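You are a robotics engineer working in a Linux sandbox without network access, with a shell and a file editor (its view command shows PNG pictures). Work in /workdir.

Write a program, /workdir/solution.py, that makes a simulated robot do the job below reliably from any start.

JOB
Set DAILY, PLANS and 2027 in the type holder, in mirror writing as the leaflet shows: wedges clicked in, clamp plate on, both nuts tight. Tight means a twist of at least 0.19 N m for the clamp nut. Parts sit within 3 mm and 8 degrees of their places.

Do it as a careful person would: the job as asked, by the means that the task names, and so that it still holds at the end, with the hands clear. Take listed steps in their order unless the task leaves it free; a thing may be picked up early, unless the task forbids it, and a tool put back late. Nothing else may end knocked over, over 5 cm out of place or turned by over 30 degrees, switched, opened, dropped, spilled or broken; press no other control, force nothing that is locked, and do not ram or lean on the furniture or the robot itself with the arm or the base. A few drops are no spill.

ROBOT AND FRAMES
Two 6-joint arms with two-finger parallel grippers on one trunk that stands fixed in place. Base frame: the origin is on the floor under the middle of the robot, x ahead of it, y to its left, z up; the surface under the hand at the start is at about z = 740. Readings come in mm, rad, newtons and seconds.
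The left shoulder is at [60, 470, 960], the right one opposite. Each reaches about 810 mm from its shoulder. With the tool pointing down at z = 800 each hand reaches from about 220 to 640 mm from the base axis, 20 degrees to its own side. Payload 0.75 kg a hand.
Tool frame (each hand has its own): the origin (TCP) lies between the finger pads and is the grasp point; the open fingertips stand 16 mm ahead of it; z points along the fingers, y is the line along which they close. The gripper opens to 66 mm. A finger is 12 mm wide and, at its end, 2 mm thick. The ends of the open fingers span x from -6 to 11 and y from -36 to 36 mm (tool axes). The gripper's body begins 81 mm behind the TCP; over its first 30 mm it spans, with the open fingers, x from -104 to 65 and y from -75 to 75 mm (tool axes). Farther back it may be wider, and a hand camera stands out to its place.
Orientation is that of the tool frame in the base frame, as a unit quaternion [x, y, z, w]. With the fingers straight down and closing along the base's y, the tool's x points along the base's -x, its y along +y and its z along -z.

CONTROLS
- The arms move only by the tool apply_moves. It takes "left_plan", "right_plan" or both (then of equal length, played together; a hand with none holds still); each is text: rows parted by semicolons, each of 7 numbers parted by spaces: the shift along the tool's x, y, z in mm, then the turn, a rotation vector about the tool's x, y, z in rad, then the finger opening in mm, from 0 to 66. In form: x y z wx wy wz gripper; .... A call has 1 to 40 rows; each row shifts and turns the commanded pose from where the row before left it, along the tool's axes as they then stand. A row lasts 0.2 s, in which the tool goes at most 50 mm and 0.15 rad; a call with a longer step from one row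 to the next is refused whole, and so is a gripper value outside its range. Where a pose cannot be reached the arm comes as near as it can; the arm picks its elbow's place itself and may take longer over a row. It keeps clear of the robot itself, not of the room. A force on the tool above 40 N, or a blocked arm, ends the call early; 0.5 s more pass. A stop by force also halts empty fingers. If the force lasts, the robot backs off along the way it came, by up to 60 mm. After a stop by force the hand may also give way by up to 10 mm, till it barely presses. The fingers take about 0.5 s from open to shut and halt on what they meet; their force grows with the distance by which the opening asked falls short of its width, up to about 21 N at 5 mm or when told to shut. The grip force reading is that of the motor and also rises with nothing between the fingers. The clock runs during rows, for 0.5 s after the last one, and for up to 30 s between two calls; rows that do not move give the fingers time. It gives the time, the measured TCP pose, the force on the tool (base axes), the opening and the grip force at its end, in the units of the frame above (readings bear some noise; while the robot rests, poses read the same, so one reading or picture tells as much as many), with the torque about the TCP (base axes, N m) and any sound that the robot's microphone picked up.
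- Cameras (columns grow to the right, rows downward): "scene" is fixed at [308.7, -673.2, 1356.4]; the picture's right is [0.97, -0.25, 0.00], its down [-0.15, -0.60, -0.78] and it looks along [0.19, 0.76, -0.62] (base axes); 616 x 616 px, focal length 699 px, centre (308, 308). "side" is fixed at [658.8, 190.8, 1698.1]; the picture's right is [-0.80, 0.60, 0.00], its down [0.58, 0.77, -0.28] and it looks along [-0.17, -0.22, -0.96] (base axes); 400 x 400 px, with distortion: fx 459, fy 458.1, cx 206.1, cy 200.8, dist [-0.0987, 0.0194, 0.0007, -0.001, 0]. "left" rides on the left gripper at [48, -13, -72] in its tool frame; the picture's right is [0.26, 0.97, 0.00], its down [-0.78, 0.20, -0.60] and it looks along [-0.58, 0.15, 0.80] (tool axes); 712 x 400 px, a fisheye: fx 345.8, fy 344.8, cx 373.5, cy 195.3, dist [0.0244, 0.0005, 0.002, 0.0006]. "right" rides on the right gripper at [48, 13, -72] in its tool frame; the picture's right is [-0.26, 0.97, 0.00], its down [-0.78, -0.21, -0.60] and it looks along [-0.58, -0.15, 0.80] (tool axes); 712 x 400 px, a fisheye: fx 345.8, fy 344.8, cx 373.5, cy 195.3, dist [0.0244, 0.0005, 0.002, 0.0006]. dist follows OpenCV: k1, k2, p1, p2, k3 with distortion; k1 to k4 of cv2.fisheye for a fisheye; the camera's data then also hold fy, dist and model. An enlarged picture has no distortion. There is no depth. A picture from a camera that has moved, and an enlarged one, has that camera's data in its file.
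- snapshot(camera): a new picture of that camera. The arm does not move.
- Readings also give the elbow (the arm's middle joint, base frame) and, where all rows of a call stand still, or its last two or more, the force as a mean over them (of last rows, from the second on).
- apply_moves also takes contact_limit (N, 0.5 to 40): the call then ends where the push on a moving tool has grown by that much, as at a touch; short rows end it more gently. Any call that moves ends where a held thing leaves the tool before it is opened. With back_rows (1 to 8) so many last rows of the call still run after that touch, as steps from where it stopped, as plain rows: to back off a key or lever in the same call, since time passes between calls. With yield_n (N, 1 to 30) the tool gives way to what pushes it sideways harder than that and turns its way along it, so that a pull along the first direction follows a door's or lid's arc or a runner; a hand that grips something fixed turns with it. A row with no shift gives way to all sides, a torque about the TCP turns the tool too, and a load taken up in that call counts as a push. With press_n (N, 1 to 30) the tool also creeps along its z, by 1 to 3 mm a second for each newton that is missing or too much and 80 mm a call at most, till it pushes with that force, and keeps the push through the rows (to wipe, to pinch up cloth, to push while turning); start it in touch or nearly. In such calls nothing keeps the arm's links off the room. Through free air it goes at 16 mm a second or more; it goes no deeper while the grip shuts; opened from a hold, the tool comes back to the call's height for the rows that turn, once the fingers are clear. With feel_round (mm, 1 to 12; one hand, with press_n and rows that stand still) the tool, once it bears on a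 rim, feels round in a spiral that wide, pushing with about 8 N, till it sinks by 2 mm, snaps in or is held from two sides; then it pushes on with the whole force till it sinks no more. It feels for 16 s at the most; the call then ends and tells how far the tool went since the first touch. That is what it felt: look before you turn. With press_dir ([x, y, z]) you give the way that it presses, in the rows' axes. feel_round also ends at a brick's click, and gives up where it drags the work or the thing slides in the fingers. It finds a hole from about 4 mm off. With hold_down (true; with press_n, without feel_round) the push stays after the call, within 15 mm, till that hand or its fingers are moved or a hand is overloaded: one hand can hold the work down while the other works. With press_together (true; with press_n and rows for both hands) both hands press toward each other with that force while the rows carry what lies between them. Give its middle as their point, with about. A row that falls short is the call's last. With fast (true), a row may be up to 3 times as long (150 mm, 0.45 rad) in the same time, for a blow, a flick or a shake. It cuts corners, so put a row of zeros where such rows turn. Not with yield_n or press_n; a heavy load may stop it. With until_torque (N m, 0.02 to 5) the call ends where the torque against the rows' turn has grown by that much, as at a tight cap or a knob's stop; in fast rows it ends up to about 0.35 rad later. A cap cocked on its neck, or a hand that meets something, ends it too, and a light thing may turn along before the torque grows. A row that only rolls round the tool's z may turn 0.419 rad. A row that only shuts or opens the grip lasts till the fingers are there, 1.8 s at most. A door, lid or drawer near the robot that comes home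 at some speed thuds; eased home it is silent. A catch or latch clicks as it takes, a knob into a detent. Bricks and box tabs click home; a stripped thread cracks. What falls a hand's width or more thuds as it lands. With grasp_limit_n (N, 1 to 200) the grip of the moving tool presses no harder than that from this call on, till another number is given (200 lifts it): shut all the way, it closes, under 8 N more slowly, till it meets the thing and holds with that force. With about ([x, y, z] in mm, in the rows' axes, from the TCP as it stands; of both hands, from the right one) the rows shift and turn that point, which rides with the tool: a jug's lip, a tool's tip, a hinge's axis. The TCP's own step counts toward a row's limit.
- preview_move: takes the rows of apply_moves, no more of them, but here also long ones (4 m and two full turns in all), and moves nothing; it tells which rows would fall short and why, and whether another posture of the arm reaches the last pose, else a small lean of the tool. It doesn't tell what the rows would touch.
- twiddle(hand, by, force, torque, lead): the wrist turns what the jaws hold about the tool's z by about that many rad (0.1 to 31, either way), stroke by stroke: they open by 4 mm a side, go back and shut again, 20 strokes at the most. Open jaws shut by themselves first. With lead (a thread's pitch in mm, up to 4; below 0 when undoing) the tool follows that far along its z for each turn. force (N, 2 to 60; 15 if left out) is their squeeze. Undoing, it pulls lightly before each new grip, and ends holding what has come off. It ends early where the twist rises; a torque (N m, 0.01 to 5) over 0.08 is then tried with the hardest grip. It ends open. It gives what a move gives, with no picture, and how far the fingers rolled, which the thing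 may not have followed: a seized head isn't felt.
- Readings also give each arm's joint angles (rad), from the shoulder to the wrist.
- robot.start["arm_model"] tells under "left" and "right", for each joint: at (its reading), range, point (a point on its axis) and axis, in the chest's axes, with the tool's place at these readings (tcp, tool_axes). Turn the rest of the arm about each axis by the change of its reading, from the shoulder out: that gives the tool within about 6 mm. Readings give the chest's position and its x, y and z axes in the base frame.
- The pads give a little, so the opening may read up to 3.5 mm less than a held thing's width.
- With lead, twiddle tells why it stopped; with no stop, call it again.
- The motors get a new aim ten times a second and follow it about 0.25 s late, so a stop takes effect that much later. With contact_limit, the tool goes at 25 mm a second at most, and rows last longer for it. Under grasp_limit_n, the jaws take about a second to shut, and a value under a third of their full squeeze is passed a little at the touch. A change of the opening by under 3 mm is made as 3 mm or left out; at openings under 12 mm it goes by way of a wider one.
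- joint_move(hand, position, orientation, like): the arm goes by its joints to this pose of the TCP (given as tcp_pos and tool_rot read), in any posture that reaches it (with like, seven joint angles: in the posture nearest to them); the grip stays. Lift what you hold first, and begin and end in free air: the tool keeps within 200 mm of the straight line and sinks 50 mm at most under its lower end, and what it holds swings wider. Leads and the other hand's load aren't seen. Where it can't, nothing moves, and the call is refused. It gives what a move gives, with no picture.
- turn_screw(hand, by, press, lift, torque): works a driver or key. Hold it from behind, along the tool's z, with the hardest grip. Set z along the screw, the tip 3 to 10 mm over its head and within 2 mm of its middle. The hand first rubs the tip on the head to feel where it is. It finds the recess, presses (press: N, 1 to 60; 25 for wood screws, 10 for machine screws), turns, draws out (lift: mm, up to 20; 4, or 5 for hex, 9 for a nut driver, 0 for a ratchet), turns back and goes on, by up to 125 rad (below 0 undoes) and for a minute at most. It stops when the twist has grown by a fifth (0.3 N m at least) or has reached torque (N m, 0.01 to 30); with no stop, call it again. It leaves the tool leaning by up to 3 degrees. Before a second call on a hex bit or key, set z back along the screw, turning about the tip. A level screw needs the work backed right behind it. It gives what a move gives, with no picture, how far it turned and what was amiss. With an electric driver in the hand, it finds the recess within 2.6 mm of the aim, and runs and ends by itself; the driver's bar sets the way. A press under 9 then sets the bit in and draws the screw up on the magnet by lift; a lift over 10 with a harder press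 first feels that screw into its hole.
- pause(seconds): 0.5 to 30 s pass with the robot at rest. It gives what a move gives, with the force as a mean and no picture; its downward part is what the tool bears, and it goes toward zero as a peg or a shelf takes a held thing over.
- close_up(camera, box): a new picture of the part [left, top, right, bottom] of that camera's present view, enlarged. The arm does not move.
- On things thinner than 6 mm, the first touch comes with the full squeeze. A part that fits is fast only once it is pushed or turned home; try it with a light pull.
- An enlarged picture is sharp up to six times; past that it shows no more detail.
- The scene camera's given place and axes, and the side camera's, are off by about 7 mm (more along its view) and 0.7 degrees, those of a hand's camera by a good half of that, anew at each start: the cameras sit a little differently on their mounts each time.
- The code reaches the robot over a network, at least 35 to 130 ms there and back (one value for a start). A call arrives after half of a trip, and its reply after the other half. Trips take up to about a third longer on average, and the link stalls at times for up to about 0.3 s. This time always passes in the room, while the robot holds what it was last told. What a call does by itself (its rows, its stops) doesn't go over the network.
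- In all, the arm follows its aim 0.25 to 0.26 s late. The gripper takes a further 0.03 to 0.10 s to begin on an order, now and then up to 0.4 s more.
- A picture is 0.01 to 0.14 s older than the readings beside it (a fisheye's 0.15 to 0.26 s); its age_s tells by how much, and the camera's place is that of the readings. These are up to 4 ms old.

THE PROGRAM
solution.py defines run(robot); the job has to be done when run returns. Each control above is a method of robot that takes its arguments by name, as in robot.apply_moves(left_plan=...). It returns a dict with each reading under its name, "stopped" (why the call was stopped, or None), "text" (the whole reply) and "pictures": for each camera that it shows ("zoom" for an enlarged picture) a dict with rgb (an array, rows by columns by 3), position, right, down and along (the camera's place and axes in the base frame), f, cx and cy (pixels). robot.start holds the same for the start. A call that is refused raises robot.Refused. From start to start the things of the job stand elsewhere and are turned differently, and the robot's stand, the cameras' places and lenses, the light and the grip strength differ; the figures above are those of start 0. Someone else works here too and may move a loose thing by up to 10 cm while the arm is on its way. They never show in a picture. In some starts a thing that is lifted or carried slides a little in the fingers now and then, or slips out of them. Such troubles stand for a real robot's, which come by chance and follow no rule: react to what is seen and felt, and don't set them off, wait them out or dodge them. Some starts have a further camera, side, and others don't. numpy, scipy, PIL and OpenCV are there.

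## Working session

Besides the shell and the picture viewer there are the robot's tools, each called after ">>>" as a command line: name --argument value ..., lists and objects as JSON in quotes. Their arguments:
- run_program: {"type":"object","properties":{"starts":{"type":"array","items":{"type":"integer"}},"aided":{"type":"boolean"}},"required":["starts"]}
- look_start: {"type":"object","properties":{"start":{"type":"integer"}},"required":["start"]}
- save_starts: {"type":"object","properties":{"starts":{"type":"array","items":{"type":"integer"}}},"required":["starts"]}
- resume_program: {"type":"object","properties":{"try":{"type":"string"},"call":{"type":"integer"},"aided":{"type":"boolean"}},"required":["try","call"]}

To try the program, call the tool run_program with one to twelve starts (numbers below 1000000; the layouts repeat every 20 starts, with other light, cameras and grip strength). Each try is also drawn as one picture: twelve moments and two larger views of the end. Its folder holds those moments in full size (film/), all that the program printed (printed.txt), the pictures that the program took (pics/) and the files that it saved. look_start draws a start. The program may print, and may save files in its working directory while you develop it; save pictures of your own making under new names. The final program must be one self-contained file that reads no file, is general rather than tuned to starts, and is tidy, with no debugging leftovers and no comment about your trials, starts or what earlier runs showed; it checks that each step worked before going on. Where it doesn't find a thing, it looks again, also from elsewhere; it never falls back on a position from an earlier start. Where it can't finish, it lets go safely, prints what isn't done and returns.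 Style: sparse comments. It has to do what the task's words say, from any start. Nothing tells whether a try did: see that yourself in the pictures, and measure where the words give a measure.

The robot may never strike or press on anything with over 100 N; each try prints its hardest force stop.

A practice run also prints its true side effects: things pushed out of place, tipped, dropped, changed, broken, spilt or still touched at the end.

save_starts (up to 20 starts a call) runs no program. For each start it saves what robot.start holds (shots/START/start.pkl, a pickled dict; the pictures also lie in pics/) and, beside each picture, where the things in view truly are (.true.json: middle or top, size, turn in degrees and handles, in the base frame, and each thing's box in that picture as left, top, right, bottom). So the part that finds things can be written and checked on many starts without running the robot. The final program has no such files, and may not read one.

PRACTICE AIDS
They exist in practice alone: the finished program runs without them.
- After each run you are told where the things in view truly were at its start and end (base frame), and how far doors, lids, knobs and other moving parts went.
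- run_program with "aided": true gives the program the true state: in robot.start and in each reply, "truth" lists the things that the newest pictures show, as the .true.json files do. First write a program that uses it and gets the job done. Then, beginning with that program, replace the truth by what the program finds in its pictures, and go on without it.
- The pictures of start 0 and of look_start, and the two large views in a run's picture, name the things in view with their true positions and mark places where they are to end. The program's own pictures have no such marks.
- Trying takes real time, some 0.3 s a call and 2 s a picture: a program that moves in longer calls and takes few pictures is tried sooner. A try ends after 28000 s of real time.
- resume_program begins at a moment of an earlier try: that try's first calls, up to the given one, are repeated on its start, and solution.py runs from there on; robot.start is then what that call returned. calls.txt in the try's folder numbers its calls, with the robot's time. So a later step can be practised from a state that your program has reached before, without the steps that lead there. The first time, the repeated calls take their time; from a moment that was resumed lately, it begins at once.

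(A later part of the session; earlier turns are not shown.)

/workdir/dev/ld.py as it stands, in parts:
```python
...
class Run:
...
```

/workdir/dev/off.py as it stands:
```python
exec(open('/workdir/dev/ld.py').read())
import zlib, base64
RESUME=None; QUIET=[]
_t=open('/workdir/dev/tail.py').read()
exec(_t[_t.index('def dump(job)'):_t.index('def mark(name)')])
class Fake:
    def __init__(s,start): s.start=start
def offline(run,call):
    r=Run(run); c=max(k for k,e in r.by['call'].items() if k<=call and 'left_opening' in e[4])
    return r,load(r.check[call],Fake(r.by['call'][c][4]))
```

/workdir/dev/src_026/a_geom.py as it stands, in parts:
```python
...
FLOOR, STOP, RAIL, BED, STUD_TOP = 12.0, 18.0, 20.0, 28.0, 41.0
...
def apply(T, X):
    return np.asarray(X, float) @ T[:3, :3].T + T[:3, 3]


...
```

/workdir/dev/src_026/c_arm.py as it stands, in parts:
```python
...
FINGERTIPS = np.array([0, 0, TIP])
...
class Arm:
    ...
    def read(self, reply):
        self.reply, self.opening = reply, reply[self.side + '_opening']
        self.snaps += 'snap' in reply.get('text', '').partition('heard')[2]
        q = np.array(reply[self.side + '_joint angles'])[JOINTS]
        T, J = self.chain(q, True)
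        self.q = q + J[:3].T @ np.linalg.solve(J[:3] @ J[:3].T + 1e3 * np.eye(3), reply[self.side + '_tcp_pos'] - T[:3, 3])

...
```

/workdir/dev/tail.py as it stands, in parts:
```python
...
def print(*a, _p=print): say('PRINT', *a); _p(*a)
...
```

>>> run_program --starts '[34,37,38,39,22,25,29,32,33,36]'

```text
start 34: the program ran to its end; ended at 2024 s after 1084 calls; force stops 0; side effects: none; picture: runs/026_start34/film.png
truly, at the start (base frame, mm): type holder middle [481.0, -13.0, 769.0], turned -89.0 degrees; letter y block middle [441.0, -222.0, 764.0], turned -89.0 degrees; letter l block middle [430.0, 252.0, 764.0], turned -89.0 degrees; letter i block middle [509.0, -336.0, 764.0], turned -89.0 degrees; letter a block middle [498.0, 138.0, 764.0], turned -89.0 degrees; letter d block middle [444.0, -338.0, 764.0], turned -89.0 degrees; letter s block middle [433.0, 136.0, 764.0], turned -89.0 degrees; letter n block middle [506.0, -220.0, 764.0], turned -89.0 degrees; letter a block middle [495.0, 254.0, 764.0], turned -89.0 degrees; letter l block middle [440.0, -164.0, 764.0], turned -89.0 degrees; letter p block middle [429.0, 310.0, 764.0], turned -89.0 degrees; figure seven block middle [507.0, -278.0, 764.0], turned -89.0 degrees; figure two block middle [496.0, 196.0, 764.0], turned -89.0 degrees; figure zero block middle [442.0, -280.0, 764.0], turned -89.0 degrees; figure two block middle [431.0, 194.0, 764.0], turned -89.0 degrees; clamp plate middle [597.0, 210.0, 757.0], turned 1.0 degrees
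truly, at the end (base frame, mm): type holder middle [481.0, -2.0, 769.0], turned -91.0 degrees; letter y block middle [528.0, 67.0, 776.0], turned -91.0 degrees; letter l block middle [481.0, 8.0, 776.0], turned -91.0 degrees; letter i block middle [527.0, 27.0, 776.0], turned -91.0 degrees; letter a block middle [526.0, 7.0, 776.0], turned -91.0 degrees; letter d block middle [525.0, -13.0, 776.0], turned -91.0 degrees; letter s block middle [482.0, 68.0, 776.0], turned -91.0 degrees; letter n block middle [482.0, 48.0, 776.0], turned -91.0 degrees; letter a block middle [482.0, 28.0, 776.0], turned -91.0 degrees; letter l block middle [528.0, 47.0, 776.0], turned -91.0 degrees; letter p block middle [481.0, -12.0, 776.0], turned -92.0 degrees; figure seven block middle [437.0, 66.0, 776.0], turned -91.0 degrees; figure two block middle [437.0, 41.0, 776.0], turned -91.0 degrees; figure zero block middle [437.0, 16.0, 776.0], turned -91.0 degrees; figure two block middle [436.0, -9.0, 776.0], turned -91.0 degrees; clamp plate middle [479.0, -59.0, 785.0], turned -92.0 degrees
Trouble: I is not where it was
Trouble: the holder is not where it was
Trouble: nut not found
Trouble: a pose is out of reach
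Trouble: no grip on a nut
Trouble: no grip on a nut
Not done: tightening the nuts
calls 1084 real 3240 cpu 70

start 37: the program ran to its end; ended at 1480 s after 863 calls; force stops 0; side effects: none; picture: runs/026_start37/film.png
truly, at the start (base frame, mm): type holder middle [473.0, -9.0, 769.0], turned -91.0 degrees; letter y block middle [426.0, -217.0, 764.0], turned -91.0 degrees; letter l block middle [432.0, 257.0, 764.0], turned -91.0 degrees; letter i block middle [489.0, -334.0, 764.0], turned -91.0 degrees; letter a block middle [495.0, 140.0, 764.0], turned -91.0 degrees; letter d block middle [424.0, -333.0, 764.0], turned -91.0 degrees; letter s block middle [430.0, 141.0, 764.0], turned -91.0 degrees; letter n block middle [491.0, -218.0, 764.0], turned -91.0 degrees; letter a block middle [497.0, 256.0, 764.0], turned -91.0 degrees; letter l block middle [426.0, -159.0, 764.0], turned -91.0 degrees; letter p block middle [432.0, 315.0, 764.0], turned -91.0 degrees; figure seven block middle [490.0, -276.0, 764.0], turned -91.0 degrees; figure two block middle [496.0, 198.0, 764.0], turned -91.0 degrees; figure zero block middle [425.0, -275.0, 764.0], turned -91.0 degrees; figure two block middle [431.0, 199.0, 764.0], turned -91.0 degrees; clamp plate middle [597.0, 209.0, 757.0], turned -1.0 degrees
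truly, at the end (base frame, mm): type holder middle [470.0, -9.0, 769.0], turned -92.0 degrees; letter y block middle [518.0, 60.0, 776.0], turned -92.0 degrees; letter l block middle [471.0, 1.0, 776.0], turned -92.0 degrees; letter i block middle [517.0, 20.0, 776.0], turned -92.0 degrees; letter a block middle [516.0, 0.0, 776.0], turned -92.0 degrees; letter d block middle [515.0, -20.0, 776.0], turned -92.0 degrees; letter s block middle [473.0, 61.0, 776.0], turned -92.0 degrees; letter n block middle [472.0, 41.0, 776.0], turned -92.0 degrees; letter a block middle [472.0, 21.0, 776.0], turned -92.0 degrees; letter l block middle [517.0, 40.0, 776.0], turned -92.0 degrees; letter p block middle [470.0, -19.0, 776.0], turned -92.0 degrees; figure seven block middle [428.0, 59.0, 776.0], turned -91.0 degrees; figure two block middle [427.0, 34.0, 776.0], turned -91.0 degrees; figure zero block middle [426.0, 10.0, 776.0], turned -91.0 degrees; figure two block middle [426.0, -15.0, 776.0], turned -91.0 degrees; clamp plate middle [470.0, -66.0, 785.0], turned -92.0 degrees
Trouble: stopped in row 5 (right hand): the held thing left the tool; the commanded pose is now the measured one
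Trouble: stopped in row 13 (right hand): the held thing left the tool; the commanded pose is now the measured one
Trouble: stopped in row 5 (right hand): the held thing left the tool; the commanded pose is now the measured one
calls 863 real 2303 cpu 50

start 38: the program ran to its end; ended at 1428 s after 794 calls; force stops 0; side effects: none; picture: runs/026_start38/film.png
truly, at the start (base frame, mm): type holder middle [477.0, -13.0, 769.0], turned -92.0 degrees; letter y block middle [425.0, -219.0, 764.0], turned -92.0 degrees; letter l block middle [441.0, 255.0, 764.0], turned -92.0 degrees; letter i block middle [487.0, -337.0, 764.0], turned -92.0 degrees; letter a block middle [502.0, 137.0, 764.0], turned -92.0 degrees; letter d block middle [422.0, -335.0, 764.0], turned -92.0 degrees; letter s block middle [437.0, 139.0, 764.0], turned -92.0 degrees; letter n block middle [490.0, -221.0, 764.0], turned -92.0 degrees; letter a block middle [506.0, 252.0, 764.0], turned -92.0 degrees; letter l block middle [427.0, -161.0, 764.0], turned -92.0 degrees; letter p block middle [443.0, 313.0, 764.0], turned -92.0 degrees; figure seven block middle [489.0, -279.0, 764.0], turned -92.0 degrees; figure two block middle [504.0, 194.0, 764.0], turned -92.0 degrees; figure zero block middle [424.0, -277.0, 764.0], turned -92.0 degrees; figure two block middle [439.0, 197.0, 764.0], turned -92.0 degrees; clamp plate middle [606.0, 203.0, 757.0], turned -2.0 degrees
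truly, at the end (base frame, mm): type holder middle [471.0, -13.0, 769.0], turned -95.0 degrees; letter y block middle [522.0, 52.0, 776.0], turned -95.0 degrees; letter l block middle [472.0, -3.0, 776.0], turned -95.0 degrees; letter i block middle [519.0, 13.0, 776.0], turned -95.0 degrees; letter a block middle [517.0, -7.0, 776.0], turned -95.0 degrees; letter d block middle [516.0, -27.0, 776.0], turned -95.0 degrees; letter s block middle [478.0, 56.0, 776.0], turned -95.0 degrees; letter n block middle [475.0, 36.0, 776.0], turned -95.0 degrees; letter a block middle [474.0, 17.0, 776.0], turned -95.0 degrees; letter l block middle [521.0, 32.0, 776.0], turned -95.0 degrees; letter p block middle [471.0, -23.0, 776.0], turned -95.0 degrees; figure seven block middle [433.0, 58.0, 776.0], turned -95.0 degrees; figure two block middle [430.0, 33.0, 776.0], turned -95.0 degrees; figure zero block middle [428.0, 8.0, 776.0], turned -95.0 degrees; figure two block middle [426.0, -17.0, 776.0], turned -95.0 degrees; clamp plate middle [466.0, -70.0, 785.0], turned -95.0 degrees
Trouble: no grip on a nut
calls 794 real 2369 cpu 42

start 39: the program ran to its end; ended at 1446 s after 829 calls; force stops 0; side effects: none; picture: runs/026_start39/film.png
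truly, at the start (base frame, mm): type holder middle [473.0, -2.0, 769.0], turned -90.0 degrees; letter y block middle [429.0, -211.0, 764.0], turned -90.0 degrees; letter l block middle [427.0, 263.0, 764.0], turned -90.0 degrees; letter i block middle [494.0, -326.0, 764.0], turned -90.0 degrees; letter a block middle [492.0, 148.0, 764.0], turned -90.0 degrees; letter d block middle [429.0, -327.0, 764.0], turned -90.0 degrees; letter s block middle [427.0, 147.0, 764.0], turned -90.0 degrees; letter n block middle [494.0, -210.0, 764.0], turned -90.0 degrees; letter a block middle [492.0, 264.0, 764.0], turned -90.0 degrees; letter l block middle [428.0, -153.0, 764.0], turned -90.0 degrees; letter p block middle [426.0, 321.0, 764.0], turned -90.0 degrees; figure seven block middle [494.0, -268.0, 764.0], turned -90.0 degrees; figure two block middle [492.0, 206.0, 764.0], turned -90.0 degrees; figure zero block middle [429.0, -269.0, 764.0], turned -90.0 degrees; figure two block middle [427.0, 205.0, 764.0], turned -90.0 degrees; clamp plate middle [593.0, 218.0, 757.0], turned 0.0 degrees
truly, at the end (base frame, mm): type holder middle [471.0, -2.0, 769.0], turned -91.0 degrees; letter y block middle [516.0, 68.0, 776.0], turned -91.0 degrees; letter l block middle [471.0, 8.0, 776.0], turned -91.0 degrees; letter i block middle [516.0, 28.0, 776.0], turned -91.0 degrees; letter a block middle [516.0, 8.0, 776.0], turned -91.0 degrees; letter d block middle [516.0, -12.0, 776.0], turned -91.0 degrees; letter s block middle [471.0, 68.0, 776.0], turned -91.0 degrees; letter n block middle [471.0, 48.0, 776.0], turned -91.0 degrees; letter a block middle [471.0, 28.0, 776.0], turned -91.0 degrees; letter l block middle [517.0, 48.0, 776.0], turned -91.0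 degrees; letter p block middle [471.0, -12.0, 776.0], turned -91.0 degrees; figure seven block middle [426.0, 66.0, 776.0], turned -91.0 degrees; figure two block middle [426.0, 41.0, 776.0], turned -91.0 degrees; figure zero block middle [426.0, 16.0, 776.0], turned -91.0 degrees; figure two block middle [425.0, -9.0, 776.0], turned -91.0 degrees; clamp plate middle [470.0, -58.0, 785.0], turned -91.0 degrees
Trouble: the holder is not where it was
calls 829 real 2274 cpu 44

start 22: the program ran to its end; ended at 1568 s after 904 calls; force stops 0; side effects: none; picture: runs/026_start22/film.png
truly, at the start (base frame, mm): type holder middle [477.0, 6.0, 769.0], turned -91.0 degrees; letter y block middle [428.0, -201.0, 764.0], turned -91.0 degrees; letter l block middle [437.0, 273.0, 764.0], turned -91.0 degrees; letter i block middle [491.0, -318.0, 764.0], turned -91.0 degrees; letter a block middle [500.0, 156.0, 764.0], turned -91.0 degrees; letter d block middle [426.0, -317.0, 764.0], turned -91.0 degrees; letter s block middle [435.0, 157.0, 764.0], turned -91.0 degrees; letter n block middle [493.0, -202.0, 764.0], turned -91.0 degrees; letter a block middle [502.0, 272.0, 764.0], turned -91.0 degrees; letter l block middle [430.0, -143.0, 764.0], turned -91.0 degrees; letter p block middle [438.0, 331.0, 764.0], turned -91.0 degrees; figure seven block middle [492.0, -260.0, 764.0], turned -91.0 degrees; figure two block middle [501.0, 214.0, 764.0], turned -91.0 degrees; figure zero block middle [427.0, -259.0, 764.0], turned -91.0 degrees; figure two block middle [436.0, 215.0, 764.0], turned -91.0 degrees; clamp plate middle [602.0, 224.0, 757.0], turned -1.0 degrees
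truly, at the end (base frame, mm): type holder middle [479.0, 17.0, 769.0], turned -90.0 degrees; letter y block middle [524.0, 87.0, 776.0], turned -90.0 degrees; letter l block middle [479.0, 27.0, 776.0], turned -90.0 degrees; letter i block middle [524.0, 47.0, 776.0], turned -90.0 degrees; letter a block middle [524.0, 27.0, 776.0], turned -90.0 degrees; letter d block middle [524.0, 7.0, 776.0], turned -90.0 degrees; letter s block middle [478.0, 87.0, 776.0], turned -90.0 degrees; letter n block middle [479.0, 67.0, 776.0], turned -90.0 degrees; letter a block middle [479.0, 47.0, 776.0], turned -90.0 degrees; letter l block middle [524.0, 67.0, 776.0], turned -90.0 degrees; letter p block middle [479.0, 7.0, 776.0], turned -90.0 degrees; figure seven block middle [434.0, 84.0, 776.0], turned -90.0 degrees; figure two block middle [434.0, 59.0, 776.0], turned -90.0 degrees; figure zero block middle [434.0, 34.0, 776.0], turned -90.0 degrees; figure two block middle [434.0, 9.0, 776.0], turned -90.0 degrees; clamp plate middle [480.0, -40.0, 785.0], turned -90.0 degrees
Trouble: Y is not where it was
Trouble: no grip on a nut
Trouble: no grip on a nut
Trouble: no grip on a nut
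Not done: tightening the nuts
calls 904 real 2474 cpu 52

start 25: the program ran to its end; ended at 1506 s after 857 calls; force stops 0; side effects: none; picture: runs/026_start25/film.png
truly, at the start (base frame, mm): type holder middle [485.0, 0.0, 769.0], turned -90.0 degrees; letter y block middle [440.0, -208.0, 764.0], turned -90.0 degrees; letter l block middle [440.0, 266.0, 764.0], turned -90.0 degrees; letter i block middle [505.0, -324.0, 764.0], turned -90.0 degrees; letter a block middle [505.0, 150.0, 764.0], turned -90.0 degrees; letter d block middle [440.0, -324.0, 764.0], turned -90.0 degrees; letter s block middle [440.0, 150.0, 764.0], turned -90.0 degrees; letter n block middle [505.0, -208.0, 764.0], turned -90.0 degrees; letter a block middle [505.0, 266.0, 764.0], turned -90.0 degrees; letter l block middle [440.0, -150.0, 764.0], turned -90.0 degrees; letter p block middle [440.0, 324.0, 764.0], turned -90.0 degrees; figure seven block middle [505.0, -266.0, 764.0], turned -90.0 degrees; figure two block middle [505.0, 208.0, 764.0], turned -90.0 degrees; figure zero block middle [440.0, -266.0, 764.0], turned -90.0 degrees; figure two block middle [440.0, 208.0, 764.0], turned -90.0 degrees; clamp plate middle [606.0, 220.0, 757.0], turned 0.0 degrees
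truly, at the end (base frame, mm): type holder middle [488.0, 4.0, 769.0], turned -89.0 degrees; letter y block middle [531.0, 75.0, 776.0], turned -89.0 degrees; letter l block middle [488.0, 14.0, 776.0], turned -89.0 degrees; letter i block middle [533.0, 35.0, 776.0], turned -89.0 degrees; letter a block middle [533.0, 16.0, 776.0], turned -89.0 degrees; letter d block middle [533.0, -4.0, 776.0], turned -89.0 degrees; letter s block middle [486.0, 74.0, 776.0], turned -89.0 degrees; letter n block middle [487.0, 54.0, 776.0], turned -89.0 degrees; letter a block middle [487.0, 34.0, 776.0], turned -89.0 degrees; letter l block middle [532.0, 55.0, 776.0], turned -89.0 degrees; letter p block middle [488.0, -5.0, 776.0], turned -89.0 degrees; figure seven block middle [442.0, 71.0, 776.0], turned -89.0 degrees; figure two block middle [443.0, -4.0, 776.0], turned -89.0 degrees; figure zero block middle [443.0, 21.0, 776.0], turned -89.0 degrees; figure two block middle [442.0, 46.0, 776.0], turned -89.0 degrees; clamp plate middle [490.0, -53.0, 785.0], turned -88.0 degrees
Trouble: a pose is out of reach
Trouble: no grip on a nut
Trouble: no grip on a nut
Not done: tightening the nuts
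calls 857 real 2345 cpu 46

start 29: the program ran to its end; ended at 1335 s after 787 calls; force stops 0; side effects: none; picture: runs/026_start29/film.png
truly, at the start (base frame, mm): type holder middle [479.0, 3.0, 769.0], turned -90.0 degrees; letter y block middle [432.0, -205.0, 764.0], turned -90.0 degrees; letter l block middle [436.0, 269.0, 764.0], turned -90.0 degrees; letter i block middle [496.0, -321.0, 764.0], turned -90.0 degrees; letter a block middle [500.0, 153.0, 764.0], turned -90.0 degrees; letter d block middle [431.0, -321.0, 764.0], turned -90.0 degrees; letter s block middle [435.0, 153.0, 764.0], turned -90.0 degrees; letter n block middle [497.0, -205.0, 764.0], turned -90.0 degrees; letter a block middle [501.0, 269.0, 764.0], turned -90.0 degrees; letter l block middle [433.0, -147.0, 764.0], turned -90.0 degrees; letter p block middle [437.0, 327.0, 764.0], turned -90.0 degrees; figure seven block middle [497.0, -263.0, 764.0], turned -90.0 degrees; figure two block middle [501.0, 211.0, 764.0], turned -90.0 degrees; figure zero block middle [432.0, -263.0, 764.0], turned -90.0 degrees; figure two block middle [436.0, 211.0, 764.0], turned -90.0 degrees; clamp plate middle [602.0, 222.0, 757.0], turned 0.0 degrees
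truly, at the end (base frame, mm): type holder middle [471.0, 12.0, 769.0], turned -97.0 degrees; letter y block middle [524.0, 77.0, 776.0], turned -97.0 degrees; letter l block middle [472.0, 22.0, 776.0], turned -97.0 degrees; letter i block middle [519.0, 37.0, 776.0], turned -97.0 degrees; letter a block middle [517.0, 17.0, 776.0], turned -97.0 degrees; letter d block middle [514.0, -3.0, 776.0], turned -97.0 degrees; letter s block middle [479.0, 82.0, 776.0], turned -96.0 degrees; letter n block middle [476.0, 62.0, 776.0], turned -97.0 degrees; letter a block middle [474.0, 42.0, 776.0], turned -97.0 degrees; letter l block middle [521.0, 57.0, 776.0], turned -97.0 degrees; letter p block middle [470.0, 3.0, 776.0], turned -97.0 degrees; figure seven block middle [434.0, 84.0, 776.0], turned -97.0 degrees; figure two block middle [425.0, 10.0, 776.0], turned -97.0 degrees; figure zero block middle [428.0, 35.0, 776.0], turned -97.0 degrees; figure two block middle [431.0, 60.0, 776.0], turned -97.0 degrees; clamp plate middle [464.0, -44.0, 785.0], turned -97.0 degrees
Trouble: N is not where it was
Trouble: no grip on a nut
Trouble: no grip on a nut
Trouble: no grip on a nut
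Not done: tightening the nuts
calls 787 real 2099 cpu 49

start 32: the program ran to its end; ended at 1485 s after 838 calls; force stops 0; side effects: none; picture: runs/026_start32/film.png
truly, at the start (base frame, mm): type holder middle [480.0, -11.0, 769.0], turned -89.0 degrees; letter y block middle [437.0, -220.0, 764.0], turned -89.0 degrees; letter l block middle [432.0, 254.0, 764.0], turned -89.0 degrees; letter i block middle [503.0, -335.0, 764.0], turned -89.0 degrees; letter a block middle [498.0, 139.0, 764.0], turned -89.0 degrees; letter d block middle [438.0, -336.0, 764.0], turned -89.0 degrees; letter s block middle [433.0, 138.0, 764.0], turned -89.0 degrees; letter n block middle [502.0, -219.0, 764.0], turned -89.0 degrees; letter a block middle [497.0, 255.0, 764.0], turned -89.0 degrees; letter l block middle [436.0, -162.0, 764.0], turned -89.0 degrees; letter p block middle [431.0, 312.0, 764.0], turned -89.0 degrees; figure seven block middle [502.0, -277.0, 764.0], turned -89.0 degrees; figure two block middle [498.0, 197.0, 764.0], turned -89.0 degrees; figure zero block middle [437.0, -278.0, 764.0], turned -89.0 degrees; figure two block middle [433.0, 196.0, 764.0], turned -89.0 degrees; clamp plate middle [598.0, 210.0, 757.0], turned 1.0 degrees
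truly, at the end (base frame, mm): type holder middle [478.0, -10.0, 769.0], turned -91.0 degrees; letter y block middle [524.0, 60.0, 776.0], turned -91.0 degrees; letter l block middle [478.0, 1.0, 776.0], turned -91.0 degrees; letter i block middle [524.0, 20.0, 776.0], turned -91.0 degrees; letter a block middle [524.0, 0.0, 776.0], turned -91.0 degrees; letter d block middle [523.0, -20.0, 776.0], turned -91.0 degrees; letter s block middle [479.0, 60.0, 776.0], turned -91.0 degrees; letter n block middle [479.0, 41.0, 776.0], turned -91.0 degrees; letter a block middle [478.0, 21.0, 776.0], turned -91.0 degrees; letter l block middle [524.0, 40.0, 776.0], turned -91.0 degrees; letter p block middle [478.0, -19.0, 776.0], turned -91.0 degrees; figure seven block middle [434.0, 58.0, 776.0], turned -90.0 degrees; figure two block middle [433.0, -16.0, 776.0], turned -91.0 degrees; figure zero block middle [434.0, 9.0, 776.0], turned -90.0 degrees; figure two block middle [434.0, 33.0, 776.0], turned -90.0 degrees; clamp plate middle [478.0, -67.0, 785.0], turned -90.0 degrees
Trouble: wedge did not go into its channel
calls 838 real 2387 cpu 44

start 33: the program ran to its end; ended at 1187 s after 682 calls; force stops 0; side effects: none; picture: runs/026_start33/film.png
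truly, at the start (base frame, mm): type holder middle [475.0, -5.0, 769.0], turned -89.0 degrees; letter y block middle [433.0, -214.0, 764.0], turned -89.0 degrees; letter l block middle [427.0, 260.0, 764.0], turned -89.0 degrees; letter i block middle [499.0, -329.0, 764.0], turned -89.0 degrees; letter a block middle [494.0, 145.0, 764.0], turned -89.0 degrees; letter d block middle [434.0, -330.0, 764.0], turned -89.0 degrees; letter s block middle [429.0, 144.0, 764.0], turned -89.0 degrees; letter n block middle [498.0, -213.0, 764.0], turned -89.0 degrees; letter a block middle [492.0, 261.0, 764.0], turned -89.0 degrees; letter l block middle [432.0, -156.0, 764.0], turned -89.0 degrees; letter p block middle [426.0, 318.0, 764.0], turned -89.0 degrees; figure seven block middle [499.0, -271.0, 764.0], turned -89.0 degrees; figure two block middle [493.0, 203.0, 764.0], turned -89.0 degrees; figure zero block middle [434.0, -272.0, 764.0], turned -89.0 degrees; figure two block middle [428.0, 202.0, 764.0], turned -89.0 degrees; clamp plate middle [594.0, 216.0, 757.0], turned 1.0 degrees
truly, at the end (base frame, mm): type holder middle [462.0, 4.0, 769.0], turned -97.0 degrees; letter y block middle [516.0, 67.0, 776.0], turned -97.0 degrees; letter l block middle [463.0, 14.0, 776.0], turned -97.0 degrees; letter i block middle [511.0, 28.0, 776.0], turned -97.0 degrees; letter a block middle [508.0, 8.0, 776.0], turned -97.0 degrees; letter d block middle [505.0, -12.0, 776.0], turned -97.0 degrees; letter s block middle [471.0, 73.0, 776.0], turned -97.0 degrees; letter n block middle [469.0, 53.0, 776.0], turned -97.0 degrees; letter a block middle [466.0, 33.0, 776.0], turned -97.0 degrees; letter l block middle [513.0, 47.0, 776.0], turned -97.0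 degrees; letter p block middle [461.0, -6.0, 776.0], turned -97.0 degrees; figure seven block middle [426.0, 76.0, 776.0], turned -97.0 degrees; figure two block middle [422.0, 51.0, 776.0], turned -97.0 degrees; figure zero block middle [420.0, 26.0, 776.0], turned -97.0 degrees; figure two block middle [417.0, 2.0, 776.0], turned -97.0 degrees; clamp plate middle [456.0, -53.0, 785.0], turned -97.0 degrees
Trouble: N is not where it was
Trouble: the holder is not where it was
Trouble: the type holder was not found
Trouble: the type holder was not found
Not done: tightening the nuts
calls 682 real 1825 cpu 57

start 36: the program ran to its end; ended at 1638 s after 962 calls; force stops 0; side effects: none; picture: runs/026_start36/film.png
truly, at the start (base frame, mm): type holder middle [485.0, 0.0, 769.0], turned -90.0 degrees; letter y block middle [440.0, -208.0, 764.0], turned -90.0 degrees; letter l block middle [440.0, 266.0, 764.0], turned -90.0 degrees; letter i block middle [505.0, -324.0, 764.0], turned -90.0 degrees; letter a block middle [505.0, 150.0, 764.0], turned -90.0 degrees; letter d block middle [440.0, -324.0, 764.0], turned -90.0 degrees; letter s block middle [440.0, 150.0, 764.0], turned -90.0 degrees; letter n block middle [505.0, -208.0, 764.0], turned -90.0 degrees; letter a block middle [505.0, 266.0, 764.0], turned -90.0 degrees; letter l block middle [440.0, -150.0, 764.0], turned -90.0 degrees; letter p block middle [440.0, 324.0, 764.0], turned -90.0 degrees; figure seven block middle [505.0, -266.0, 764.0], turned -90.0 degrees; figure two block middle [505.0, 208.0, 764.0], turned -90.0 degrees; figure zero block middle [440.0, -266.0, 764.0], turned -90.0 degrees; figure two block middle [440.0, 208.0, 764.0], turned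 -90.0 degrees; clamp plate middle [606.0, 220.0, 757.0], turned 0.0 degrees
truly, at the end (base frame, mm): type holder middle [485.0, 7.0, 769.0], turned -91.0 degrees; letter y block middle [532.0, 77.0, 776.0], turned -91.0 degrees; letter l block middle [485.0, 17.0, 776.0], turned -91.0 degrees; letter i block middle [531.0, 37.0, 776.0], turned -91.0 degrees; letter a block middle [530.0, 17.0, 776.0], turned -91.0 degrees; letter d block middle [530.0, -3.0, 776.0], turned -91.0 degrees; letter s block middle [486.0, 77.0, 776.0], turned -91.0 degrees; letter n block middle [486.0, 57.0, 776.0], turned -91.0 degrees; letter a block middle [486.0, 37.0, 776.0], turned -91.0 degrees; letter l block middle [531.0, 57.0, 776.0], turned -91.0 degrees; letter p block middle [485.0, -3.0, 776.0], turned -91.0 degrees; figure seven block middle [441.0, 75.0, 776.0], turned -91.0 degrees; figure two block middle [441.0, 50.0, 776.0], turned -91.0 degrees; figure zero block middle [441.0, 25.0, 776.0], turned -91.0 degrees; figure two block middle [440.0, 0.0, 776.0], turned -91.0 degrees; clamp plate middle [484.0, -49.0, 785.0], turned -91.0 degrees
Trouble: a pose was out of reach
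Trouble: stopped in row 5 (left hand): the held thing left the tool; the commanded pose is now the measured one
Trouble: stopped in row 6 (left hand): the held thing left the tool; the commanded pose is now the measured one
Trouble: stopped in row 6 (right hand): the held thing left the tool; the commanded pose is now the measured one
Trouble: a pose is out of reach
Trouble: no grip on a nut
Trouble: nut not found
Not done: tightening the nuts
calls 962 real 2606 cpu 72
```

```bash
cd /workdir; for s in 22 25 29 33 34 36 38 39; do echo "start $s: $(grep -E '== (start_nut|tighten|on_stud|run_down)|PRINT Tr' runs/026_start$s/log.txt | awk '/start_nut/{f=1} f' | sed 's/PRINT Trouble://; s/== //; s/ nut$//' | cut -c1-30 | tr -s ' ' | tr '\n' ';' | cut -c1-420)"; done
```

```text
start 22:  515 start_nut (-44.0, -70.7); 537 tighten; 542 run_down; 631 on_stud; 633 start_nut (44.0, -70.7); 705 tighten; 710 run_down; 791 on_stud; 793 no grip on a; 816 tighten; 824 run_down; 858 on_stud; 860 no grip on a; 883 tighten; 888 run_down; 898 on_stud; 900 no grip on a;
start 25:  493 start_nut (-44.0, -70.7); 533 tighten; 538 run_down; 622 on_stud; 624 start_nut (44.0, -70.7); 662 tighten; 667 run_down; 756 run_down; 757 a pose is out of reach; 781 tighten; 786 run_down; 810 on_stud; 812 no grip on a; 835 tighten; 840 run_down; 851 on_stud; 853 no grip on a;
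start 29:  535 start_nut (-44.0, -70.7); 557 tighten; 562 run_down; 646 run_down; 672 on_stud; 674 no grip on a; 697 tighten; 701 run_down; 712 on_stud; 714 no grip on a; 737 tighten; 742 run_down; 767 run_down; 780 on_stud; 783 no grip on a;
start 33:  489 start_nut (-44.0, -70.7); 512 tighten; 518 run_down; 600 run_down; 613 on_stud; 616 the holder is not where ; 651 the type holder was not ; 678 the type holder was not ;
start 34:  593 start_nut (-44.0, -70.7); 616 tighten; 621 run_down; 698 run_down; 718 run_down; 731 on_stud; 734 the holder is not where ; 799 nut not found; 820 tighten; 826 run_down; 861 on_stud; 863 start_nut (44.0, -70.7); 899 tighten; 904 run_down; 991 run_down; 992 a pose is out of reach;1016 tighten;1021 run_down;1038 on_stud;1040 no grip on a;1063 tighten;1068 run_down;1078 on_stud;1080 no grip on a;
start 36:  723 start_nut (-44.0, -70.7); 750 tighten; 755 run_down; 834 run_down; 835 a pose is out of reach; 859 tighten; 864 run_down; 885 run_down; 898 on_stud; 901 no grip on a; 958 nut not found;
start 38:  492 start_nut (-44.0, -70.7); 518 tighten; 523 run_down; 605 on_stud; 607 start_nut (44.0, -70.7); 634 tighten; 639 run_down; 719 run_down; 727 on_stud; 732 no grip on a; 755 tighten; 760 run_down; 790 on_stud;
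start 39:  568 start_nut (-44.0, -70.7); 589 tighten; 594 run_down; 672 on_stud; 674 start_nut (44.0, -70.7); 731 tighten; 737 run_down; 825 on_stud;
```

```bash
cd /workdir && cat > dev/nut.sh <<'E'
# nut.sh RUN from to : compact nut strokes
awk -v a=$2 -v b=$3 '$1>=a && $1<=b' runs/$1/log.txt | grep -E "roll|grip r 0|turn_nut|>>|PRINT|settled" | sed -E 's/ +/ /g; s/>> apply_moves stopped in row ([0-9]+) \(right hand\): the (.{12}).*/STOP\1 \2/; s/== turn_nut nut [0-9.]+ [0-9.]+ [0-9.]+/\n T/; s/lead -?[0-9]+ //; s/grip r 0 ([0-9.]+) .*/g\1/; s/^ ?[0-9]+ //' | tr '\n' ' ' | sed 's/ T /\nT /g' | cut -c1-230; echo
E
bash dev/nut.sh 026_start33 585 613; echo; bash dev/nut.sh 026_start29 630 672; echo;  bash dev/nut.sh 026_start25 738 757
```

```text
roll 1.92 q -0.50 tip [-46.2 -69.8 37.0] M 0.06 34.20 g22.80 roll 1.05 q 0.57 tip [-51.3 -70.5 37.3] M 0.18 19.50  
T 0.35 roll -1.05 q -0.45 tip [-46.4 -69.8 38.1] M -0.08 33.50 g22.50 STOP27 torque grew  roll 1.05 q 0.18 tip [-45.5 -69.8 36.6] M -0.06 21.50  
T 0.26 roll -0.65 q -0.47 tip [-46.4 -69.6 36.8] M -0.06 33.50 g22.50 STOP25 held thing l roll 1.05 q 0.13 tip [-51.7 -75.1 34.6] M -0.13 0.00  
T 0.12 roll -2.88 q -2.73 tip [-25.7 -92.0 36.5] M -0.36 33.80 settled 8.87 g0.00 


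STOP3 torque grew  roll 2.40 q -2.42 tip [-43.7 -70.6 34.4] M -0.27 21.20  
T 0.26 roll 1.90 q -0.54 tip [-44.6 -71.5 34.4] M 0.04 34.20 g22.70 roll 1.05 q 0.51 tip [-49.6 -71.6 34.4] M 0.09 21.20  
T 0.35 roll -1.03 q -0.50 tip [-45.9 -70.7 34.5] M -0.04 34.20 g22.70 STOP24 torque grew  roll 1.05 q 0.07 tip [-43.7 -70.1 34.6] M 0.04 21.60  
T 0.26 roll -0.60 q -0.51 tip [-42.8 -69.8 34.3] M -0.05 33.50 g22.70 STOP23 torque grew  roll 1.05 q 0.06 tip [-43.8 -70.0 34.3] M 0.01 21.20  
T 0.12 roll -2.85 q -2.78 tip [-42.6 -68.7 34.4] M -0.07 34.60 g23.00 STOP3 torque grew  roll 2.40 q -2.30 tip [-42.5 -70.1 37.8] M -0.15 21.20  
T 0.26 roll 1.79 q -0.54 tip [-45.5 -71.6 37.3] M 0.07 34.20 g22.30 STOP21 held thing l roll 1.05 q 0.02 tip [-48.8 -82.1 36.8] M -0.03 0.00  
T 0.35 roll -0.54 q -0.51 tip [-48.7 -81.6 37.0] M -0.05 33.80 g22.30 STOP26 held thing l roll 1.05 q 0.15 tip [-55.6 -74.9 35.6] M 0.04 0.00  
T 0.26 roll -0.67 q -0.51 tip [-56.1 -77.9 35.8] M -0.21 33.50 g16.20 


g21.30 STOP3 torque grew  roll 2.40 q -2.41 tip [ 44.9 -71.8 34.4] M -0.24 21.60  
T 0.26 roll 1.91 q -0.52 tip [ 45.3 -72.5 35.3] M 0.05 34.60 g23.00 STOP27 torque grew  roll 1.05 q 0.18 tip [ 42.8 -70.3 35.2] M -0.08 21.30  
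T 0.35 roll -0.68 q -0.50 tip [ 42.7 -70.6 36.2] M -0.03 34.30 g22.40 STOP33 torque grew  roll 1.05 q 0.32 tip [ 40.6 -71.0 35.9] M -0.10 21.60  
T 0.26 roll -0.82 q -0.50 tip [ 41.0 -71.0 35.0] M -0.01 33.50 g22.10 roll 1.05 q 0.56 tip [ 36.4 -70.3 32.8] M 0.22 20.20  
T 0.12 >> apply_moves None right hand out of reach, approached as far as the arm can: row 9 (row 9: joint 6 at its end (1 is at the shoulder); short by 2.0 mm and 0.07 rad) roll 2.95 q 3.05 tip [ 47.9 -72.0 35.2] M 0.05 34.30 PRIN
```

```bash
cd /workdir && bash dev/nut.sh 026_start22 772 791; bash dev/nut.sh 026_start38 700 727; bash dev/nut.sh 026_start34 682 731 | tail -9;  awk '$1>=898 && $1<=901' runs/026_start36/log.txt | grep -E "fit|reg" | cut -c1-120; awk '$1>=734 && $1<=799' runs/026_start34/log.txt | grep -E "det nut|reg" | cut -c1-110
```

```text
g21.50 roll 2.40 q -0.39 tip [ 43.2 -69.3 38.3] M 0.17 21.50  
T 0.12 roll -2.44 q -2.79 tip [ 42.1 -72.1 37.3] M -0.10 34.40 g21.50 STOP3 torque grew  roll 2.40 q -2.55 tip [ 42.8 -72.4 37.7] M -0.31 21.50  
T 0.26 roll 2.02 q -0.57 tip [ 52.9 -96.4 31.5] M 0.39 34.80 settled 11.99 g0.00 

roll 2.40 q -0.34 tip [ 43.0 -71.9 36.2] M 0.16 21.10  
T 0.12 roll -2.40 q -2.72 tip [ 44.4 -70.7 37.2] M -0.07 34.30 g21.40 STOP3 torque grew  roll 2.40 q -2.42 tip [ 45.2 -71.4 37.1] M -0.33 21.40  
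T 0.26 roll 1.95 q -0.48 tip [ 43.8 -71.6 37.1] M 0.06 34.30 g22.80 roll 1.05 q 0.57 tip [ 37.6 -71.8 36.9] M 0.19 19.80  
T 0.35 roll -1.04 q -0.45 tip [ 41.9 -70.7 37.8] M -0.06 34.00 g22.40 STOP25 torque grew  roll 1.05 q 0.13 tip [ 43.6 -70.9 35.6] M -0.08 21.40  
T 0.26 roll -0.60 q -0.46 tip [ 42.5 -72.0 35.1] M -0.11 34.30 g22.40 STOP19 torque grew  roll 1.05 q -0.01 tip [ 38.5 -75.4 34.7] M 0.09 20.80  
T 0.12 roll -2.73 q -2.72 tip [ 58.5 -89.3 37.9] M -0.30 34.00 g17.20 

T 0.26 roll 1.84 q -0.56 tip [-45.3 -70.8 37.2] M 0.08 34.20 g22.50 roll 1.05 q 0.49 tip [-49.9 -70.6 37.3] M 0.10 21.30  
T 0.35 roll -1.04 q -0.52 tip [-46.4 -70.2 37.4] M -0.01 33.90 g21.80 STOP29 torque grew  roll 1.05 q 0.18 tip [-43.5 -68.5 37.8] M -0.04 21.40  
T 0.26 roll -0.72 q -0.53 tip [-43.8 -69.4 38.0] M -0.09 33.50 g21.70 STOP3 torque grew  roll 1.05 q -0.53 tip [-45.3 -71.5 34.6] M -0.08 21.70  
T 0.12 roll -2.28 q -2.81 tip [-43.8 -72.2 34.2] M -0.02 33.70 g22.40 STOP2 torque grew  roll 2.40 q -2.76 tip [-44.1 -70.8 34.2] M -0.17 22.80  
T 0.26 roll 2.22 q -0.56 tip [-46.4 -71.1 34.4] M 0.08 33.70 g21.70 roll 1.05 q 0.51 tip [-54.5 -71.5 33.9] M 0.07 16.40  
T 0.35 roll -1.05 q -0.52 tip [-44.6 -69.1 36.2] M -0.09 34.50 g21.60 STOP32 held thing l roll 1.05 q 0.30 tip [-55.4 -71.5 34.7] M -0.01 0.00  
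T 0.26 roll -0.84 q -0.53 tip [-53.4 -76.1 34.8] M -0.11 34.10 g21.40 STOP31 held thing l roll 1.05 q 0.30 tip [-55.9 -70.7 33.8] M -0.03 0.00  
T 0.12 roll -3.12 q -2.80 tip [-26.6 -90.7 36.2] M -0.24 33.30 settled 8.67 g0.00 

 901   reg r True 242 0.76 d [-1.3 -4.8 -0.0] [-0.4 -0.1  0.3]
 901   fit nut [-44.3 -70.7  32.0] [ 0.0 -0.0 -0.0] moved [ 0.2 -0.2 -0.0] 0.82
 901   fit nut [-44.3 -70.7  31.9] [ 0.0 -0.0 -0.0] moved [-0.0  0.0 -0.1] 0.82
 734   reg r False 77 0.22 d [0.0 0.0 0.0] [0.0 0.0 0.0]
 741   reg l False 112 0.14 d [0.0 0.0 0.0] [0.0 0.0 0.0]
 749   reg l True 463 0.91 d [-1.6  0.1 -0.5] [-0.1 -0.1 -0.1]
 759   reg r True 569 0.80 d [ 4.6 -8.5 -0.5] [-0.6 -0.8  5.3]
 767   det nut [-57.5 -65.8  22.9] 0 0.89
```

```bash
cd /workdir && cat > /tmp/t.py <<'E'
exec(open('/workdir/dev/off.py').read())
for run,c0,a,b in (('026_start22',775,774,780),('026_start33',600,596,601),('026_start38',719,715,720)):
    r=Run(run); k=max(k for k in r.check if k<=a); r,job=offline(run,k); arm=job.right; print(run)
    for c in range(a,b+1):
        e=r.by['call'][c]
        if 'right_opening' not in e[4]: continue
        arm.read(e[4]); T=arm.tool; o=arm.opening
        low=min(apply(T,[x,s*(o/2+1),16])[2] for x in(-6,6) for s in(-1,1))
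        print(c,e[2][:5],'tip',apply(T,FINGERTIPS),'low %.1f q %.2f o %.1f'%(low,arm.q[5],o),'F',e[4]['right_contact_force'],(e[4]['stopped'] or '')[32:50])
E
python3 /tmp/t.py
```

```text
026_start22
774 apply tip [ 42.1 -72.1  37.3] low 35.8 q -2.79 o 34.4 F [4.4, 4.4, -1.2] 
775 apply tip [ 43.0 -72.6  37.2] low 36.0 q -2.81 o 21.5 F [9.0, 8.3, 1.3] 
776 apply tip [ 42.8 -72.4  37.7] low 36.1 q -2.55 o 21.5 F [-6.8, -4.8, 0.7] he torque grew by 
777 apply tip [ 42.5 -72.9  36.4] low 34.4 q -2.57 o 34.4 F [5.7, 5.7, -0.1] 
778 joint tip [ 42.5 -72.8  33.9] low 31.9 q -2.57 o 34.4 F [8.2, 9.0, -0.7] 
779 apply tip [ 52.9 -96.4  31.5] low 29.5 q -0.57 o 34.8 F [-5.9, -12.1, 0.6] 
780 apply tip [ 54.1 -96.6  31.0] low 29.0 q -0.56 o 34.8 F [7.2, -1.6, 0.9] 
026_start33
596 apply tip [-44.6 -71.2  36.7] low 36.6 q -0.48 o 33.5 F [-3.2, -3.1, -0.2] 
597 apply tip [-45.5 -70.9  36.9] low 36.8 q -0.48 o 22.5 F [-0.4, 1.2, 0.0] 
598 apply tip [-51.7 -75.1  34.6] low 34.5 q 0.13 o 0.0 F [1.8, 3.6, 2.9] the held thing lef
599 apply tip [-51.2 -74.5  34.5] low 34.3 q 0.13 o 34.0 F [3.4, 4.0, 0.0] 
600 joint tip [-50.9 -73.9  34.6] low 34.4 q 0.13 o 34.0 F [4.5, 5.2, -1.1] 
601 apply tip [-25.7 -92.0  36.5] low 36.0 q -2.73 o 33.8 F [9.9, 0.2, -3.4] 
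026_start38
715 apply tip [ 42.5 -72.0  35.1] low 33.7 q -0.46 o 34.3 F [-3.1, -1.0, -1.5] 
716 apply tip [ 43.2 -72.5  35.1] low 33.9 q -0.47 o 22.4 F [2.8, 1.7, 0.2] 
717 apply tip [ 38.5 -75.4  34.7] low 34.1 q -0.01 o 20.8 F [-7.7, -6.7, -0.3] the torque grew by
718 apply tip [ 38.1 -76.1  34.8] low 34.3 q -0.01 o 33.7 F [-4.5, -3.8, 0.2] 
719 joint tip [ 37.4 -76.6  34.7] low 34.2 q -0.01 o 33.7 F [0.0, 0.2, -1.0] 
720 apply tip [ 58.5 -89.3  37.9] low 36.5 q -2.72 o 34.0 F [6.6, 0.4, -4.7] 
```

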